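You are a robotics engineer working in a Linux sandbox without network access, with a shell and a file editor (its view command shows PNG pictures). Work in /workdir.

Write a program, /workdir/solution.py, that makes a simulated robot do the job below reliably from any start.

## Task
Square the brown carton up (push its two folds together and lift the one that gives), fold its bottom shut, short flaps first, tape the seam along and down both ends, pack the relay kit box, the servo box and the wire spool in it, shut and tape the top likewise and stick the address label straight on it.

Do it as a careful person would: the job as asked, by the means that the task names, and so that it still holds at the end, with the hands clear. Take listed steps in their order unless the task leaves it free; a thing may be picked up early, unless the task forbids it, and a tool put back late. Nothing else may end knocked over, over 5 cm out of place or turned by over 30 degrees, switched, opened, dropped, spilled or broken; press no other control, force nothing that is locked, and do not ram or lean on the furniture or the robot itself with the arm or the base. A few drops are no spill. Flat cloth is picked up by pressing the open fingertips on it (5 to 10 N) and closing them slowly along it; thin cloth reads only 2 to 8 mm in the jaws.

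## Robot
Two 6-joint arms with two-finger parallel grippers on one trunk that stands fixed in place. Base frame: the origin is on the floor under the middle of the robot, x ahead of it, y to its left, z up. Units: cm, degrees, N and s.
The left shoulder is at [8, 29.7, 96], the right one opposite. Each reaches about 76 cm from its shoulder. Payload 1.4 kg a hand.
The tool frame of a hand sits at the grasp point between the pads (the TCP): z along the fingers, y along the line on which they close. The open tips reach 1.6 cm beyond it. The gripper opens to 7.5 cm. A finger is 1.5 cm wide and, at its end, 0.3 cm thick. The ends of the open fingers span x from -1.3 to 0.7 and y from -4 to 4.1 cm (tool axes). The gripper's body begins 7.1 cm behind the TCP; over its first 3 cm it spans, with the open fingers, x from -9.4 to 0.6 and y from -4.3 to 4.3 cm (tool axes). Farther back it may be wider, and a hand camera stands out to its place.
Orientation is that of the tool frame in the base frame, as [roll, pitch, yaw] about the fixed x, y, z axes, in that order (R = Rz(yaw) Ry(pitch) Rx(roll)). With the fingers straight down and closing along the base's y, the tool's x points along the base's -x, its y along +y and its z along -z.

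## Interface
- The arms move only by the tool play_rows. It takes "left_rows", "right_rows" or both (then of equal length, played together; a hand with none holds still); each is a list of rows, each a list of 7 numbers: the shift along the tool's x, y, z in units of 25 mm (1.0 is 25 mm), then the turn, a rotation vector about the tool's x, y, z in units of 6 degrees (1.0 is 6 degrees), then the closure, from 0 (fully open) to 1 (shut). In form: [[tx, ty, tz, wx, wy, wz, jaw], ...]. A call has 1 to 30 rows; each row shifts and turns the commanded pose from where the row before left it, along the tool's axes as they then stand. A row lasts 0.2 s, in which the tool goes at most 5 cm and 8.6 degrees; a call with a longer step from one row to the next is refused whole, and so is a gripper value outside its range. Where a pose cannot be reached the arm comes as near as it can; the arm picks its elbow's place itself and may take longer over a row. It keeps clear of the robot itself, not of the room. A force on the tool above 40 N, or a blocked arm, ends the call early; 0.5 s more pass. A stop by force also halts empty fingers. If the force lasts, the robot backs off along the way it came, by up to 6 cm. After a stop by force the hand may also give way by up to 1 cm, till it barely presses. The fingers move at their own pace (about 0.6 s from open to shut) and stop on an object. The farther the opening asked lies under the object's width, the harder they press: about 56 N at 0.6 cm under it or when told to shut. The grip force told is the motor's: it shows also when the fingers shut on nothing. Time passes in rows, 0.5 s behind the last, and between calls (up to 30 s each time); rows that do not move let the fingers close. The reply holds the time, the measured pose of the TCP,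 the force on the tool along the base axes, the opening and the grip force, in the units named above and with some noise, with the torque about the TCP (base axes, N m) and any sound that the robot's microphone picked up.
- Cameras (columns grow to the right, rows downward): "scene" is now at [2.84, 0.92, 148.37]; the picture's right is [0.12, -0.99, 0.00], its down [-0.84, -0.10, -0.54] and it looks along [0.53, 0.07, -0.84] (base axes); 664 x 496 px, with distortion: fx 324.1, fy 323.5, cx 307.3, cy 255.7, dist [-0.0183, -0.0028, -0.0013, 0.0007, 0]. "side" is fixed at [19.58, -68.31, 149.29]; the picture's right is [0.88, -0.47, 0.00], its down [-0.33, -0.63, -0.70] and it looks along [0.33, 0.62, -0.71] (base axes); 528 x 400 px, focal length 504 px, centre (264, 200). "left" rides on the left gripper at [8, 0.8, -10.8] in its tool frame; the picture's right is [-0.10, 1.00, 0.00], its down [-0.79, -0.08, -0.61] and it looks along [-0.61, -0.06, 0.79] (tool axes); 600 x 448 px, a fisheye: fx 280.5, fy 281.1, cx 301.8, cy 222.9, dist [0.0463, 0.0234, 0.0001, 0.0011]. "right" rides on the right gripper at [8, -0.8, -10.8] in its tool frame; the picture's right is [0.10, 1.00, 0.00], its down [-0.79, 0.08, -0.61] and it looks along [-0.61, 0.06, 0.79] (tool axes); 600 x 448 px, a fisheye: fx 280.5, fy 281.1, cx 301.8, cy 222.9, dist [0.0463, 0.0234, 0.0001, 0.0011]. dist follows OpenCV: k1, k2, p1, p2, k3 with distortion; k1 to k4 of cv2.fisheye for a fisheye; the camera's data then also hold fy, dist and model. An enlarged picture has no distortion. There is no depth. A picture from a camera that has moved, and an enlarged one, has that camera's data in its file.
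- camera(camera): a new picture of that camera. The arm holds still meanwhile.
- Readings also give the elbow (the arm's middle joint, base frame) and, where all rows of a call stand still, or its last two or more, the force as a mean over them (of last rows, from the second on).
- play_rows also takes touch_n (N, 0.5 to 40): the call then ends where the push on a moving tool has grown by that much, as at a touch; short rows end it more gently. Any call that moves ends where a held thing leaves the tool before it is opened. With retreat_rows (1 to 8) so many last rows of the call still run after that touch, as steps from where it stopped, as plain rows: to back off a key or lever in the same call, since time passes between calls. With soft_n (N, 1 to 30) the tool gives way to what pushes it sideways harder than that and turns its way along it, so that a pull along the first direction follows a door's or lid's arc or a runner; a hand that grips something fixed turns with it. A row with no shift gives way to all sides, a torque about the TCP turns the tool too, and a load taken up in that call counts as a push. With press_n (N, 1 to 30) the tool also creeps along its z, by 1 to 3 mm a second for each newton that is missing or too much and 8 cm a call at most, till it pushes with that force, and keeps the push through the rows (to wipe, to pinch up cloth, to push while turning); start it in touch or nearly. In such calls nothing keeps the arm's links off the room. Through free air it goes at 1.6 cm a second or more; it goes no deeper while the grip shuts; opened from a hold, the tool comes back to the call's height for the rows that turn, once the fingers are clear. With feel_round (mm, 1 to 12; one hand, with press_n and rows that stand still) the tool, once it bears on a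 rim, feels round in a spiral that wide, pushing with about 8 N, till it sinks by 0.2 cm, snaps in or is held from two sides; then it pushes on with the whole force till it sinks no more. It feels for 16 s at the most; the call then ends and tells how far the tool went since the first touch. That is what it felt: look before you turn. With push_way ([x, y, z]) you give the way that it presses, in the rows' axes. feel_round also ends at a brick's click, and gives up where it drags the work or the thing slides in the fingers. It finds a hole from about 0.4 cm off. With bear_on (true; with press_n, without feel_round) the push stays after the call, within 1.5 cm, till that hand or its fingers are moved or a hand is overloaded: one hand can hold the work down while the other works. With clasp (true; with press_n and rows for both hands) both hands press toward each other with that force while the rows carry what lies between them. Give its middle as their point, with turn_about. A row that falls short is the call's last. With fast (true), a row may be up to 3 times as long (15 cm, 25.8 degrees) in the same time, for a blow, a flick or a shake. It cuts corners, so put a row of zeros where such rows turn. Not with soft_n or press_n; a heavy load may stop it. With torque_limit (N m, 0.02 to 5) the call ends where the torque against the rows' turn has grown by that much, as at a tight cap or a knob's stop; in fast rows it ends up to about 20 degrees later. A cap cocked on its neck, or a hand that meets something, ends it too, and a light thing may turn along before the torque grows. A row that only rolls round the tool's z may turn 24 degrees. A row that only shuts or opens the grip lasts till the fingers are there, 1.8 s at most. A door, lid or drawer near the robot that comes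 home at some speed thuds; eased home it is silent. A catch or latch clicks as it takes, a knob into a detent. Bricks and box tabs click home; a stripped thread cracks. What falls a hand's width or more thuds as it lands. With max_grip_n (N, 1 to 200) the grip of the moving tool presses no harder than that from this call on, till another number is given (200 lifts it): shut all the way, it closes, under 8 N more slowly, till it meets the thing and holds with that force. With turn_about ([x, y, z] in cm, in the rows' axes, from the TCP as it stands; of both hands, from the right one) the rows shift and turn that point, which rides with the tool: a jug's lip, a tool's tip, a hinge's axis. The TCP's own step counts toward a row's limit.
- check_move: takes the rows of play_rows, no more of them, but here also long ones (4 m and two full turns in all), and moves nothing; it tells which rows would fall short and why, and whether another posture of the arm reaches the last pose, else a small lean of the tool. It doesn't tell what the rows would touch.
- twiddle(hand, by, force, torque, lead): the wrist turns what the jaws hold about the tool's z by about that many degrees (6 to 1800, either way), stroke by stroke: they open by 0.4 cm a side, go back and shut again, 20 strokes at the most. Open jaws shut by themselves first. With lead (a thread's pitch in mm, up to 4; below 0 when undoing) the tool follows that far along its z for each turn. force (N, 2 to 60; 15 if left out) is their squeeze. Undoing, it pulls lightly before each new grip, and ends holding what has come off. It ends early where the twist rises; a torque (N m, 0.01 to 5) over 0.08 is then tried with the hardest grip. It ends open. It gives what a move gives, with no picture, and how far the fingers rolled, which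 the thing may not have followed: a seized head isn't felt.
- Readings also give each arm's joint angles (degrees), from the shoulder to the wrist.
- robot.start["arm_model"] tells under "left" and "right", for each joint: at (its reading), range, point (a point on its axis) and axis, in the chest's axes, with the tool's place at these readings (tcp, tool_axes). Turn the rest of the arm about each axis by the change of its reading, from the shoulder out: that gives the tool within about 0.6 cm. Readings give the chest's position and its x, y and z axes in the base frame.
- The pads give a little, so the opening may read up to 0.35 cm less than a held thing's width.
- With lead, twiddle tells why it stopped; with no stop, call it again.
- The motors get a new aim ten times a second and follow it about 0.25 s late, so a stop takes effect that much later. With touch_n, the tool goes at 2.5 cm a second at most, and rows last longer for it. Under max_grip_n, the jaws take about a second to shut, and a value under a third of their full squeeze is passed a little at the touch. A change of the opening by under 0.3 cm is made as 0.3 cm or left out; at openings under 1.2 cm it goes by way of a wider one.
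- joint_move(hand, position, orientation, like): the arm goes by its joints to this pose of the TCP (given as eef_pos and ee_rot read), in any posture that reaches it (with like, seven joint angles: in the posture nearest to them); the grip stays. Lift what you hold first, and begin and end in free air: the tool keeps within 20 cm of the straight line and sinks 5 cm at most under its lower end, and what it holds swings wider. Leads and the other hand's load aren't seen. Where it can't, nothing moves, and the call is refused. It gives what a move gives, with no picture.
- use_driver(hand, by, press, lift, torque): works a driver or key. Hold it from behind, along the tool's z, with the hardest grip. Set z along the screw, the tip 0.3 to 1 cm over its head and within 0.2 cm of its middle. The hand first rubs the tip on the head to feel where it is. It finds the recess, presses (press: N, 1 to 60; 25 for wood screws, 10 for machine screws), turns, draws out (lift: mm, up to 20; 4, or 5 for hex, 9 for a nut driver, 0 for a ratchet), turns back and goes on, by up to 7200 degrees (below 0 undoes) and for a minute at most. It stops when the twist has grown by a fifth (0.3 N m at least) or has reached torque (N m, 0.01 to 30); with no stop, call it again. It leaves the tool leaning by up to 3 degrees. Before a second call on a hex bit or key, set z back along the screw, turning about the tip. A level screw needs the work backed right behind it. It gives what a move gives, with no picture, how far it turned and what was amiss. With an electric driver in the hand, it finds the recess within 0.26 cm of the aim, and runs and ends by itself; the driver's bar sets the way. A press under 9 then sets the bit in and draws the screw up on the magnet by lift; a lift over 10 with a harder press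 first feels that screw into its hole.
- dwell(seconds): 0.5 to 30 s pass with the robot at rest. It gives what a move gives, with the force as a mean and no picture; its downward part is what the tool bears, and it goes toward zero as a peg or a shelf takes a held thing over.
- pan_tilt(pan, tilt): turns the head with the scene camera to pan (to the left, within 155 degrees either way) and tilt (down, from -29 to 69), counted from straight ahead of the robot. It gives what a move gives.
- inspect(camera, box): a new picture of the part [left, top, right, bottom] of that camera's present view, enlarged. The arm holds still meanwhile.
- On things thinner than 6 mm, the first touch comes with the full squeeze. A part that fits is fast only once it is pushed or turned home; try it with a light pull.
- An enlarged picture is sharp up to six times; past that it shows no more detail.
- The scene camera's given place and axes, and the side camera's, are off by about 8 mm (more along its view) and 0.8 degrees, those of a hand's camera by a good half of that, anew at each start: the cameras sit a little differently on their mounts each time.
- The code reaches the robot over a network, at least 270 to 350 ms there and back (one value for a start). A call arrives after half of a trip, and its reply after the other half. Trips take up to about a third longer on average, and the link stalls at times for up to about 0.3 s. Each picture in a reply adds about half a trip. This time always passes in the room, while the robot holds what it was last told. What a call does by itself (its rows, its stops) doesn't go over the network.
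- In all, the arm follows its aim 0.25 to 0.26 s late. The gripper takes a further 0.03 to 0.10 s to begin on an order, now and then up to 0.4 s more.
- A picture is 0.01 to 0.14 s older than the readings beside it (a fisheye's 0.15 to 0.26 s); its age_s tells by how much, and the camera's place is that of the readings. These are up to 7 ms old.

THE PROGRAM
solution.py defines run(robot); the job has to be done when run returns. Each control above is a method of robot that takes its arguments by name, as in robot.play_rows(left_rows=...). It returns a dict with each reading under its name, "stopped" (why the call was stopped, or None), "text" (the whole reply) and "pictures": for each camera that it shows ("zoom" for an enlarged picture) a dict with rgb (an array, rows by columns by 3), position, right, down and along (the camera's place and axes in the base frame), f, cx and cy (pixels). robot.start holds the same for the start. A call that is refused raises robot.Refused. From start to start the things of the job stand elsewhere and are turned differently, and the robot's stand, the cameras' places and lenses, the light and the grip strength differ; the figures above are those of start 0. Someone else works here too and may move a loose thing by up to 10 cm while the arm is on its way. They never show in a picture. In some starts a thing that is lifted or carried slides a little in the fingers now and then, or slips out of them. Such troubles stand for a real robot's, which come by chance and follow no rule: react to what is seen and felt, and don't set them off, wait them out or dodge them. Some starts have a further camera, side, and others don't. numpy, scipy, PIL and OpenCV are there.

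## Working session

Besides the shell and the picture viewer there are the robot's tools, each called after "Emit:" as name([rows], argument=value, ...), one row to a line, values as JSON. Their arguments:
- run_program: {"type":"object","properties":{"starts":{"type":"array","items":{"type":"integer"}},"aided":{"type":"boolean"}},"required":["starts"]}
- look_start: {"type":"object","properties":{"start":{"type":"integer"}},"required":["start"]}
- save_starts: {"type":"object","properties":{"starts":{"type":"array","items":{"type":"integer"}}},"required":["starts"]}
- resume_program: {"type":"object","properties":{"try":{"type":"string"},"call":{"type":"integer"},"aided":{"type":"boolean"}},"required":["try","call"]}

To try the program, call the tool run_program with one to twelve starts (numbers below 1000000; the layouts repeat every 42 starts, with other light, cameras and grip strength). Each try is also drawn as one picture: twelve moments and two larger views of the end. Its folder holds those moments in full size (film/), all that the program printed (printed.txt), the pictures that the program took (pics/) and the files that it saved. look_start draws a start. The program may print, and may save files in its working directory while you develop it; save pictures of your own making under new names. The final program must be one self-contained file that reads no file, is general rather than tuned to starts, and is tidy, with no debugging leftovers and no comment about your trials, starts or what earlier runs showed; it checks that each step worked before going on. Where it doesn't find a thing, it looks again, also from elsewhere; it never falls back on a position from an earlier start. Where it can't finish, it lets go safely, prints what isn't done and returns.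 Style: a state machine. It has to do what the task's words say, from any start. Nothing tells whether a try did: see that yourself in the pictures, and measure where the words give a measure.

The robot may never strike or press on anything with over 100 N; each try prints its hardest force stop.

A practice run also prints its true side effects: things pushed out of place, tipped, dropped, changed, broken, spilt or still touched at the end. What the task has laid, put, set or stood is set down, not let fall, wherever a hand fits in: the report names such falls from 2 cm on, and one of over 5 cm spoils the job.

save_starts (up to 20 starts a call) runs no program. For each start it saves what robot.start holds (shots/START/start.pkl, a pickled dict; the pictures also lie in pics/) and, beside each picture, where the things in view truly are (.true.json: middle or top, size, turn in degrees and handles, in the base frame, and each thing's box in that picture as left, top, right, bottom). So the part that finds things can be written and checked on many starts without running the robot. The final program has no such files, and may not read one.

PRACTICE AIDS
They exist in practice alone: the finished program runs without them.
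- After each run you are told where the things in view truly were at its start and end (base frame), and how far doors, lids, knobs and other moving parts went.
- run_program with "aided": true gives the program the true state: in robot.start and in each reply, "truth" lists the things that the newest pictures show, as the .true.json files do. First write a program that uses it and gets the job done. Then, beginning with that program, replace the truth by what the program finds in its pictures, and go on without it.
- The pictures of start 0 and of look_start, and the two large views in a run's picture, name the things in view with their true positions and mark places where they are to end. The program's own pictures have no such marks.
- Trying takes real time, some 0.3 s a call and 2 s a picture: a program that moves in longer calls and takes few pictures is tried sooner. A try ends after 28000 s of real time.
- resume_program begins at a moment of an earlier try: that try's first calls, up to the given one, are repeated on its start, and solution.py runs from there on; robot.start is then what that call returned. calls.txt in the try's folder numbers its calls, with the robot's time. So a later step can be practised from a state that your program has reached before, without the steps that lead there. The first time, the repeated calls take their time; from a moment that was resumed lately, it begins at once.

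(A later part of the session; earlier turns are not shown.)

View /workdir/view/m.png

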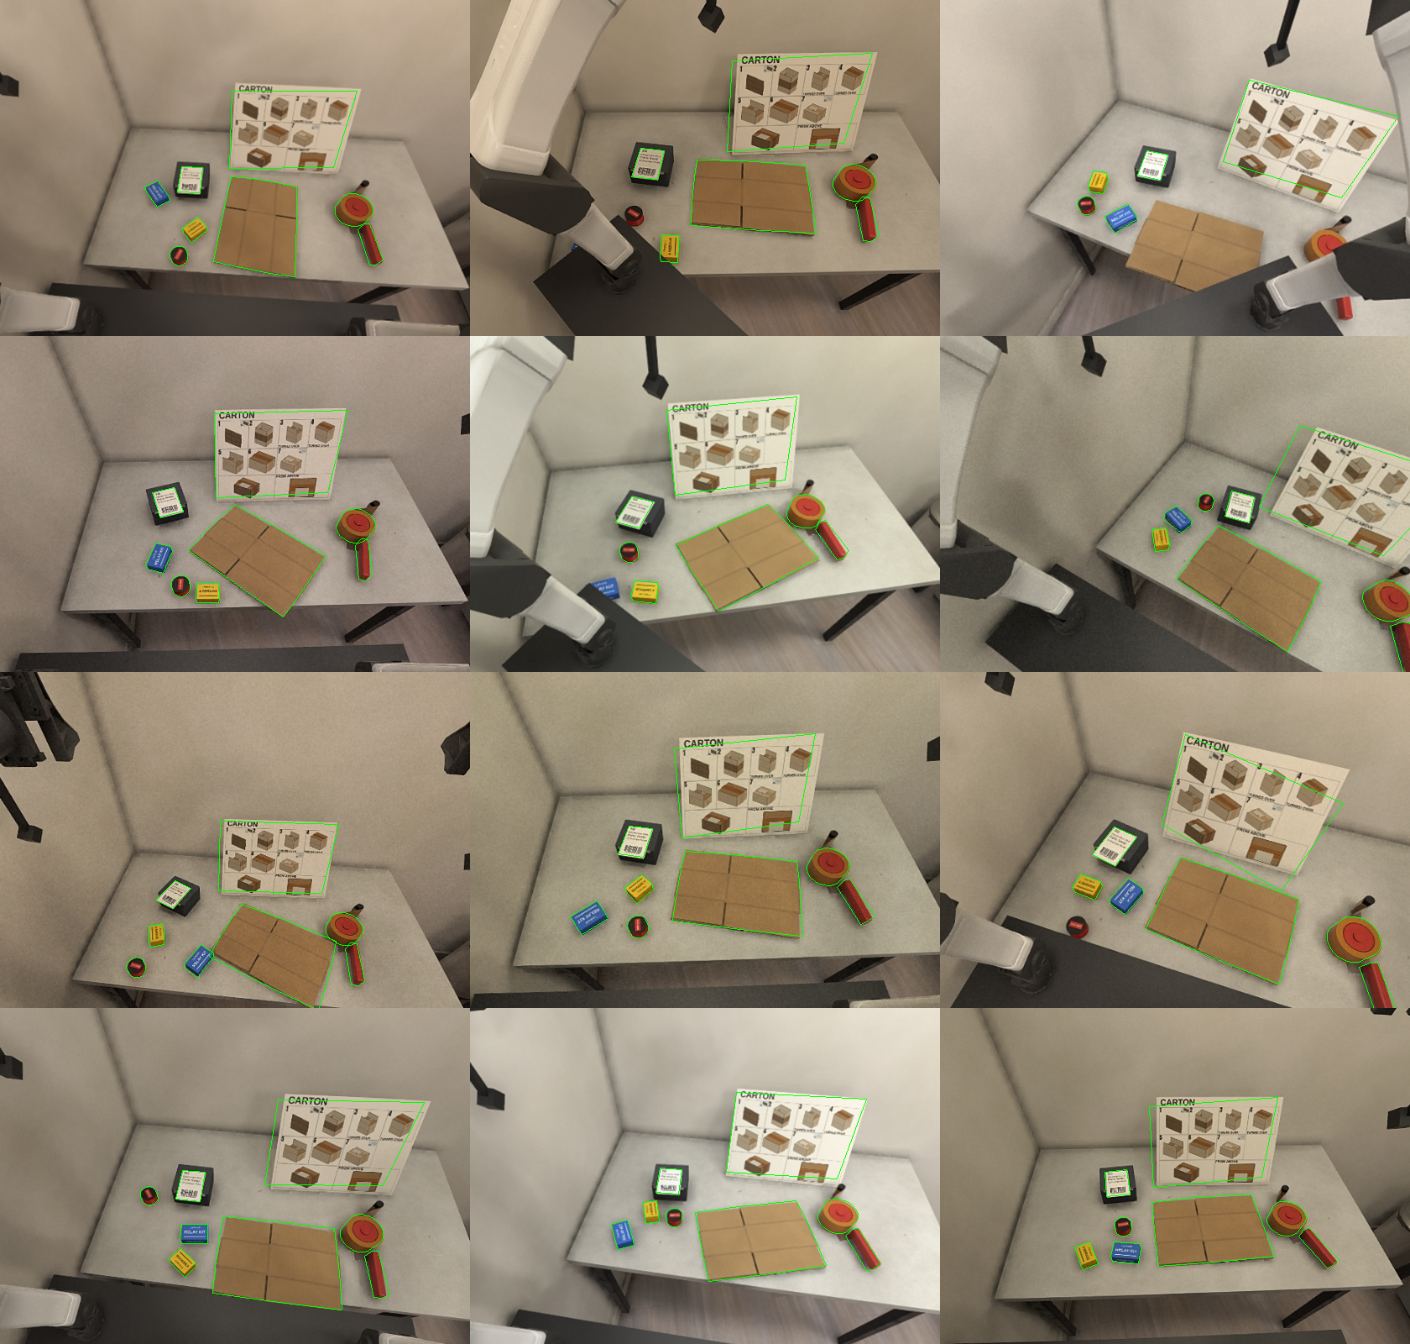

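```bash
cd /workdir; ls; ls src dev tools runs | head -150
```

```text
dev
pics
runs
shots
solution.py
src
start0
tools
view
dev:
__pycache__
coll.py
d.py
ex.py
lay.py
lib0.py
lib1.py
mock.py
prog.py
scan_clasp.py
scan_over.py
state
surv.py
t_static.py

runs:
004_start11
005_start11
006_start11
007_start11
008_start11
009_start11
010_start11
011_start11
012_start11
013_start11
014_start11
015_start11
016_start11
017_start11
017_start53
017_start95
018_start11
018_start53
019_start11
020_start11
021_start11
022_start11
023_start11
024_start11
025_start11
026_start11
027_start37
028_start11
029_start11
030_start11
031_start11
032_start11
033_start11
034_start11
035_start11
036_start11
037_start11
038_start11
039_start11
040_start11
041_start11
042_start11
043_start11
044_start11
045_start11
046_start11
047_start11
048_start11
049_start11
050_start14
050_start18
050_start21
050_start26
050_start27
050_start3
050_start31
050_start33
050_start37
050_start40
050_start7
050_start9

src:
a_geom.py
b_arm.py
c_motion.py
d_shot.py
e_carton.py
e_things.py

tools:
__pycache__
build.py
cam.py
kin.py
kin0.py
mont.py
summ.py
```

```bash
cd /workdir; cat src/a_geom.py src/b_arm.py src/c_motion.py
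```

```text
import re

import cv2
import numpy as np
from scipy import ndimage, optimize
from scipy.spatial.transform import Rotation

X, Y, Z = np.eye(3)
LEFT, RIGHT = 'left', 'right'
HANDS = (LEFT, RIGHT)
SIGN = {LEFT: 1, RIGHT: -1}
OTHER = {LEFT: RIGHT, RIGHT: LEFT}


class Failed(Exception):
    """A step did not work."""


# ---------------------------------------------------------------- geometry (cm, degrees)

def vec(*values):
    return np.array(values, float)


def unit(v):
    return v / np.linalg.norm(v, axis=-1, keepdims=True)


def cos(a):
    return np.cos(np.radians(a))


def sin(a):
    return np.sin(np.radians(a))


def wrap(a, period=360):
    return (a + period / 2) % period - period / 2


def heading(v):
    return float(np.degrees(np.arctan2(v[1], v[0])))


def turn(rotvec):
    return Rotation.from_rotvec(np.radians(rotvec)).as_matrix()


def rotvec(R):
    return np.degrees(Rotation.from_matrix(R).as_rotvec())


def rot(axis, angle):
    """Rotations about a coordinate axis (0, 1, 2); the angle may be an array."""
    angle = np.asarray(angle, float)
    R = np.zeros(angle.shape + (3, 3))
    i, j = (axis + 1) % 3, (axis + 2) % 3
    R[..., axis, axis] = 1
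    R[..., i, i] = R[..., j, j] = cos(angle)
    R[..., j, i] = sin(angle)
    R[..., i, j] = -sin(angle)
    return R


def rx(angle):
    return rot(0, angle)


def ry(angle):
    return rot(1, angle)


def rz(angle):
    return rot(2, angle)


def grid(*axes):
    """All combinations of the given values, one array for each axis."""
    return [a.ravel().astype(float) for a in np.meshgrid(*axes, indexing='ij')]


def steps_between(a, b, step, angle):
    need = max(np.linalg.norm(b[0] - a[0]) / step, np.linalg.norm(rotvec(a[1].T @ b[1])) / angle)
    return max(1, int(np.ceil(need - 1e-9)))


def between(a, b, count):
    """Poses from just after a up to b."""
    w = rotvec(a[1].T @ b[1])
    return [(a[0] + (b[0] - a[0]) * k / count, a[1] @ turn(w * k / count)) for k in range(1, count + 1)]


class Box:
    """An oriented box; with `corner` its upright edges are rounded."""

    def __init__(self, centre, half, R=np.eye(3), corner=0.0):
        self.centre, self.half, self.R, self.corner = np.array(centre, float), np.array(half, float), R, corner

    def distance(self, points):
        d = np.abs((points - self.centre) @ self.R) - self.half
        flat = np.hypot(np.maximum(d[..., 0] + self.corner, 0), np.maximum(d[..., 1] + self.corner, 0))
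        flat += np.minimum(np.maximum(d[..., 0], d[..., 1]) + self.corner, 0) - self.corner
        return np.hypot(np.maximum(flat, 0), np.maximum(d[..., 2], 0)) + np.minimum(np.maximum(flat, d[..., 2]), 0)


def gap(balls, boxes):
    """Least distance between each set of balls (..., n, 4) and the boxes."""
    least = np.full(balls.shape[:-2], 50.0)
    for box in boxes:
        least = np.minimum(least, (box.distance(balls[..., :3]) - balls[..., 3]).min(-1))
    return least


def ball_gap(balls, others):
    d = np.linalg.norm(balls[..., :, None, :3] - others[..., None, :, :3], axis=-1)
    return (d - balls[..., :, None, 3] - others[..., None, :, 3]).min((-1, -2))


# ---------------------------------------------------------------- the arms: kinematics and shape

LIMITS = np.array([[-148, 173], [-88, 118], [2, 175], [-88, 88], [2, 178], [-118, 118]], float)
STIFFNESS = vec(280, 280, 280, 13.5, 13.5, 13.5)        # of the joints, N m / rad
LEVERS = vec(55, 55, 45, 30, 25, 18)                    # cm that the hand sweeps per radian of a joint
TIP = vec(0, 0, 1.6)                                    # the fingertips in the tool frame
DOWN = np.diag([-1.0, 1.0, -1.0])                       # fingers down, hand camera toward the robot
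PLATE = Box([0, 0, 81.5], [15.5, 45, 5.3])              # the arms stand on it
FINGER = np.array([(.4, .15, 1.4, .25), (-.3, .15, 1.4, .25), (.4, .35, 0, .4), (-1.4, .35, 0, .4),
                   (.1, .7, -2, .75), (-1.4, .7, -2, .75), (-2.8, .7, -2, .75), (-.3, 1.2, -4.2, 1.2),
                   (-2.8, 1.2, -4.2, 1.2), (-5.3, 1.2, -4.2, 1.2), (-7.8, 1.4, -5.8, 1.3)])
PALM = np.array([(x, y, -7.5, 1.5) for x in (-8, -5.5, -3, -.4) for y in (-3.1, 0, 3.1)]
                + [(-4.2, 0, z, 2.9) for z in (-10.5, -13.5, -16.6)] + [(-7.7, 0, -9.5, 1.8)]
                + [(x, 0, -12.2, .9) for x in (0, 2, 4, 6)] + [(9, 0, -12, 1.9)])
TIP_BALLS = 8                                           # so many leading balls of a hand are its fingertips


def shoulder_base(hand):
    return vec(6, 30 * SIGN[hand], 96)


def forward(hand, q):
    """Joint points, joint axes, TCP and tool axes for joint angles (..., 6)."""
    q, s = np.asarray(q, float), SIGN[hand]
    a = [q[..., k, None] for k in range(6)]
    out = cos(a[0]) * X - s * sin(a[0]) * Y
    across = np.cross(Z, out)
    base = shoulder_base(hand) + 0 * out
    shoulder = base + 2 * out
    elbow = shoulder + 26.4 * (sin(a[1]) * out + cos(a[1]) * Z)
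    fore = a[1] + a[2]
    wrist = elbow + 24.5 * (sin(fore) * out + cos(fore) * Z) + 6 * (sin(fore) * Z - cos(fore) * out)
    pitch = fore + a[3] - 90
    link, up = cos(pitch) * out - sin(pitch) * Z, sin(pitch) * out + cos(pitch) * Z
    hub = wrist + 7.4 * link
    z = sin(a[4]) * link - s * cos(a[4]) * across
    x = -cos(a[5]) * up + s * sin(a[5]) * np.cross(z, up)
    points = np.stack([base, shoulder, elbow, wrist, hub, hub], -2)
    axes = np.stack([-s * Z + 0 * out, across, across, across, s * up, -s * z], -2)
    return points, axes, hub + 16.63 * z + 4.4 * x, np.stack([x, np.cross(z, x), z], -1)


def inverse(hand, p, R):
    """Joint angles for tool poses, and how many degrees they keep from the joints' ends."""
    s, x, z = SIGN[hand], R[..., 0], R[..., 2]
    hub = p - 4.4 * x - 16.63 * z - shoulder_base(hand)
    radius = np.hypot(hub[..., 0], hub[..., 1])
    out = hub * vec(1, 1, 0) / radius[..., None]
    pitch = np.arctan2(-z[..., 2], (z * out).sum(-1))
    side = np.arcsin(np.clip((z * np.cross(Z, out)).sum(-1), -1, 1))
    r, h = radius - 2 - 7.4 * np.cos(pitch), hub[..., 2] + 7.4 * np.sin(pitch)
    upper, fore = 26.4, np.hypot(24.5, 6)
    bend = np.arccos(np.clip((r * r + h * h - upper ** 2 - fore ** 2) / (2 * upper * fore), -1, 1))
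    q2 = np.arctan2(r, h) - np.arctan2(fore * np.sin(bend), upper + fore * np.cos(bend))
    q4 = bend + np.arctan2(6, 24.5)
    x0 = -np.sin(pitch)[..., None] * out - np.cos(pitch)[..., None] * Z
    roll = np.arctan2((x * np.cross(z, x0)).sum(-1), (x * x0).sum(-1))
    q = np.degrees(np.stack([-s * np.arctan2(hub[..., 1], hub[..., 0]), q2, q4,
                             wrap(np.pi / 2 + pitch - q2 - q4, 2 * np.pi), np.pi / 2 + s * side, -s * roll], -1))
    stretch = 8 * (upper + fore - 0.5 - np.hypot(r, h))
    return q, np.minimum(joint_room(q), stretch)


def joint_room(q):
    return np.minimum(q - LIMITS[:, 0], LIMITS[:, 1] - q).min(-1)


def hand_balls(opening, load=()):
    finger = FINGER + vec(0, opening / 2, 0, 0)
    both = np.stack([finger, finger * vec(1, -1, 1, 1)], 1).reshape(-1, 4)
    return np.vstack([both, PALM, np.reshape(load, (-1, 4))])


def arm_balls(hand, q, opening=0.0, load=()):
    """Balls (..., n, 4) that cover the hand, what it carries, and the arm."""
    points, axes, p, R = forward(hand, q)
    local = hand_balls(opening, load)
    shoulder, elbow, wrist, hub = (points[..., k, :] for k in (1, 2, 3, 4))
    across, up = axes[..., 1, :], SIGN[hand] * axes[..., 4, :]
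    crook = elbow + 6 * np.cross(unit(wrist - elbow), across)
    links = [(hub + k * up, 3.2) for k in (4, 7)] + [(wrist + k * across, 3.3) for k in (-1.5, 1.5)]
    links += [((wrist + hub) / 2 + 5 * up, 3.0)]
    links += [(crook + (wrist - crook) * k, 3.7) for k in (0, .2, .4, .6, .8)]
    links += [(shoulder + (elbow - shoulder) * k, 4.3) for k in (.2, .4, .6, .8, 1)]
    centres = np.concatenate([p[..., None, :] + local[:, :3] @ np.swapaxes(R, -1, -2),
                              np.stack([c for c, _ in links], -2)], -2)
    radii = np.r_[local[:, 3], [r for _, r in links]]
    return np.concatenate([centres, np.broadcast_to(radii[:, None], centres.shape[:-1] + (1,))], -1)


def pressing(hand, pose, force, at=TIP):
    """The pose to command so that the soft joints stand at `pose` while the point `at` pushes with `force`."""
    q = inverse(hand, *pose)[0]
    points, axes, p, R = forward(hand, q)
    torque = np.cross(axes, (p + R @ at - points) / 100) @ np.asarray(force, float)
    return forward(hand, q + np.degrees(torque / STIFFNESS))[2:]


def pointing(yaw, pitch, roll=0):
    """Tool axes with the fingers toward `yaw`, `pitch` below level; at roll 0 the hand camera is underneath."""
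    return rz(yaw) @ ry(np.asarray(pitch) - 90) @ DOWN @ rz(roll)


def tip_at(point, R):
    return point - R @ TIP, R


# ---------------------------------------------------------------- moving the arms

class Arms:
    """Keeps the commanded poses, plans ways round obstacles and plays them as rows."""

    def __init__(self, robot, obstacles):
        self.robot, self.obstacles, self.reply = robot, obstacles, robot.start
        self.aim = {hand: self.pose(hand) for hand in HANDS}
        self.jaw = {hand: 0.0 for hand in HANDS}
        self.load = {hand: () for hand in HANDS}
        self.random = np.random.default_rng(0)

    def pose(self, hand):
        R = Rotation.from_euler('xyz', self.reply[hand + '_ee_rot'], degrees=True).as_matrix()
        return np.array(self.reply[hand + '_eef_pos']), R

    def point(self, hand, local=TIP):
        p, R = self.pose(hand)
        return p + R @ local

    def opening(self, hand):
        return self.reply[hand + '_grip_width']

    def balls(self, hand):
        return arm_balls(hand, inverse(hand, *self.pose(hand))[0], self.opening(hand), self.load[hand])

    def play(self, paths, jaws=None, jaws_over=(0, 0), **options):
        """Plays lists of poses for one or both hands; the jaws change over the given share of them.

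        Returns whether every row ran."""
        count = max(len(path) for path in paths.values())
        before, rows = dict(self.jaw), {}
        self.jaw.update(jaws or {})
        for hand, path in paths.items():
            paths[hand] = path = [self.aim[hand]] + path + path[-1:] * (count - len(path))
            jaw = np.interp(np.arange(1, count + 1) / count, np.add(jaws_over, [-1e-6, 0]), [before[hand], self.jaw[hand]])
            rows[hand] = [[*map(float, a[1].T @ (b[0] - a[0]) / 2.5), *map(float, rotvec(a[1].T @ b[1]) / 6), float(j)]
                          for a, b, j in zip(path, path[1:], jaw)]
            self.aim[hand] = path[-1]
        for first in range(0, count, 30):
            self.reply = self.robot.play_rows(**{h + '_rows': r[first:first + 30] for h, r in rows.items()}, **options)
            stopped = self.reply['stopped']
            if stopped or 'out of reach' in self.reply['text']:
                row = re.search(r'on the row (\d+)', stopped or '')
                for hand, path in paths.items():
                    self.aim[hand] = self.pose(hand)
                    if row:
                        self.aim[hand] = self._stop_on(path, min(first + int(row.group(1)), count), self.aim[hand][0])
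                return False
        return True

    @staticmethod
    def _stop_on(path, row, place):
        start, way = path[max(0, row - 4)][0], path[row][0] - path[max(0, row - 4)][0]
        return start + way * ((place - start) @ way) / max(way @ way, 1e-9), path[row][1]

    def follow(self, stations, step=2.5, jaws=None, **options):
        """Goes in straight lines through stations, each a dict of poses for the hands that move."""
        last, paths = dict(self.aim), {hand: [] for hand in stations[0]}
        for station in stations:
            count = max(steps_between(last[hand], station[hand], step, 3 * min(step, 2.5)) for hand in paths)
            for hand in paths:
                paths[hand] += between(last[hand], station[hand], count)
            last = station
        return self.play(paths, jaws, **options)

    def line(self, hand, *poses, jaw=None, **options):
        return self.follow([{hand: pose} for pose in poses], jaws=None if jaw is None else {hand: jaw}, **options)

    def shift(self, hand, by, **options):
        return self.line(hand, (self.aim[hand][0] + by, self.aim[hand][1]), **options)

    def grip(self, hand, jaw, rows=4, **options):
        self.play({hand: [self.aim[hand]] * rows}, {hand: jaw}, **options)
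        return self.opening(hand)

    def travel(self, hand, goal, jaw=None, room=2.0):
        """Goes to a pose by a way that keeps clear of everything."""
        opening = self.opening(hand) if jaw is None else max(self.opening(hand), 7.5 * (1 - jaw))
        end, spare = inverse(hand, *goal)
        if spare < 0:
            raise Failed('a pose is out of reach')
        for _ in range(3):
            way = self._find_way(hand, inverse(hand, *self.aim[hand])[0], end, opening, room)
            path = [self.aim[hand]]
            for a, b in zip(way, way[1:]):
                count = max(1, int(np.abs(np.radians(b - a) * LEVERS).max() / 6))
                while True:
                    poses = list(zip(*forward(hand, np.linspace(a, b, count + 1))[2:]))
                    if all(steps_between(u, v, 4.2, 8.2) == 1 for u, v in zip(poses, poses[1:])):
                        break
                    count += 1 + count // 6
                path += poses[1:] + poses[-1:]
            late = 1 - 2 / max(len(path) - 1, 2)
            if self.play({hand: path[1:]}, None if jaw is None else {hand: jaw}, (late, late)):
                return
            room += 1
        raise Failed('the %s arm is blocked' % hand)

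    def _find_way(self, hand, start, end, opening, room):
        boxes, other = self.obstacles() + [PLATE], self.balls(OTHER[hand])[TIP_BALLS::2] + vec(0, 0, 0, 1)

        def gaps(q):
            balls = arm_balls(hand, q, opening, self.load[hand])
            return np.stack([gap(balls, [box]) for box in boxes] + [ball_gap(balls, other)], -1)

        def sweep(a, b):
            return np.linalg.norm(np.radians(b - a) * LEVERS, axis=-1)

        ends = [(q, gaps(q) - 0.3) for q in (start, end)]

        def free(a, b):
            q = np.linspace(a, b, 2 + int(sweep(a, b) / 1.5))
            need = np.minimum(room, np.minimum(*[g + 0.1 * sweep(e, q)[:, None] for e, g in ends]))
            return bool((gaps(q) >= need).all())

        if free(start, end):
            return [start, end]
        trees = [[(start, None)], [(end, None)]]
        for attempt in range(1500):
            tree, opposite = trees[attempt % 2], trees[1 - attempt % 2]
            root = tree[self.random.integers(len(tree))][0]
            target = root + self.random.normal(size=6) * vec(1, 1, 1, 1.5, 1.5, 2) * self.random.uniform(3, 25)
            if attempt < 8:
                p, R = forward(hand, tree[0][0])[2:]
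                target = inverse(hand, p + (4 + 2 * attempt) * (Z if attempt % 4 < 2 else -R[:, 2]), R)[0]
            target = np.clip(target, LIMITS[:, 0] + 6, LIMITS[:, 1] - 6)
            target[2], target[4] = max(target[2], 30), np.clip(target[4], 15, 165)
            near = min(tree, key=lambda node: sweep(node[0], target))
            if not free(near[0], target):
                continue
            tree.append((target, near))
            meet = min(opposite, key=lambda node: sweep(node[0], target))
            if free(target, meet[0]):
                way = self._branch(tree[-1])[::-1] + self._branch(meet)
                way = way[::-1] if attempt % 2 else way
                short = [0]
                while short[-1] < len(way) - 1:
                    here = short[-1]
                    short.append(next(k for k in range(len(way) - 1, here, -1) if k == here + 1 or free(way[here], way[k])))
                return [way[k] for k in short]
        raise Failed('no free way for the %s arm' % hand)

    @staticmethod
    def _branch(node):
        way = []
        while node:
            way.append(node[0])
            node = node[1]
        return way


def room_for(hand, p, R, boxes, opening=0.0, load=(), skip=0):
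    """For candidate courses of poses (n, steps), how much room the tightest pose leaves (cm; 6 degrees of a joint count as 1)."""
    p = np.broadcast_to(p, np.broadcast_shapes(p.shape, R.shape[:-1]))
    q, spare = inverse(hand, p, R)
    room = np.minimum(spare, 82 - np.abs(q[..., 4] - 90)).min(-1) / 6
    good = np.flatnonzero(room > 0)
    for part in np.array_split(good, 1 + len(good) * q.shape[-2] // 3000):
        balls = arm_balls(hand, q[part], opening, load)[..., skip:, :]
        room[part] = np.minimum(room[part], gap(balls, boxes + [PLATE]).min(-1))
    return room
```

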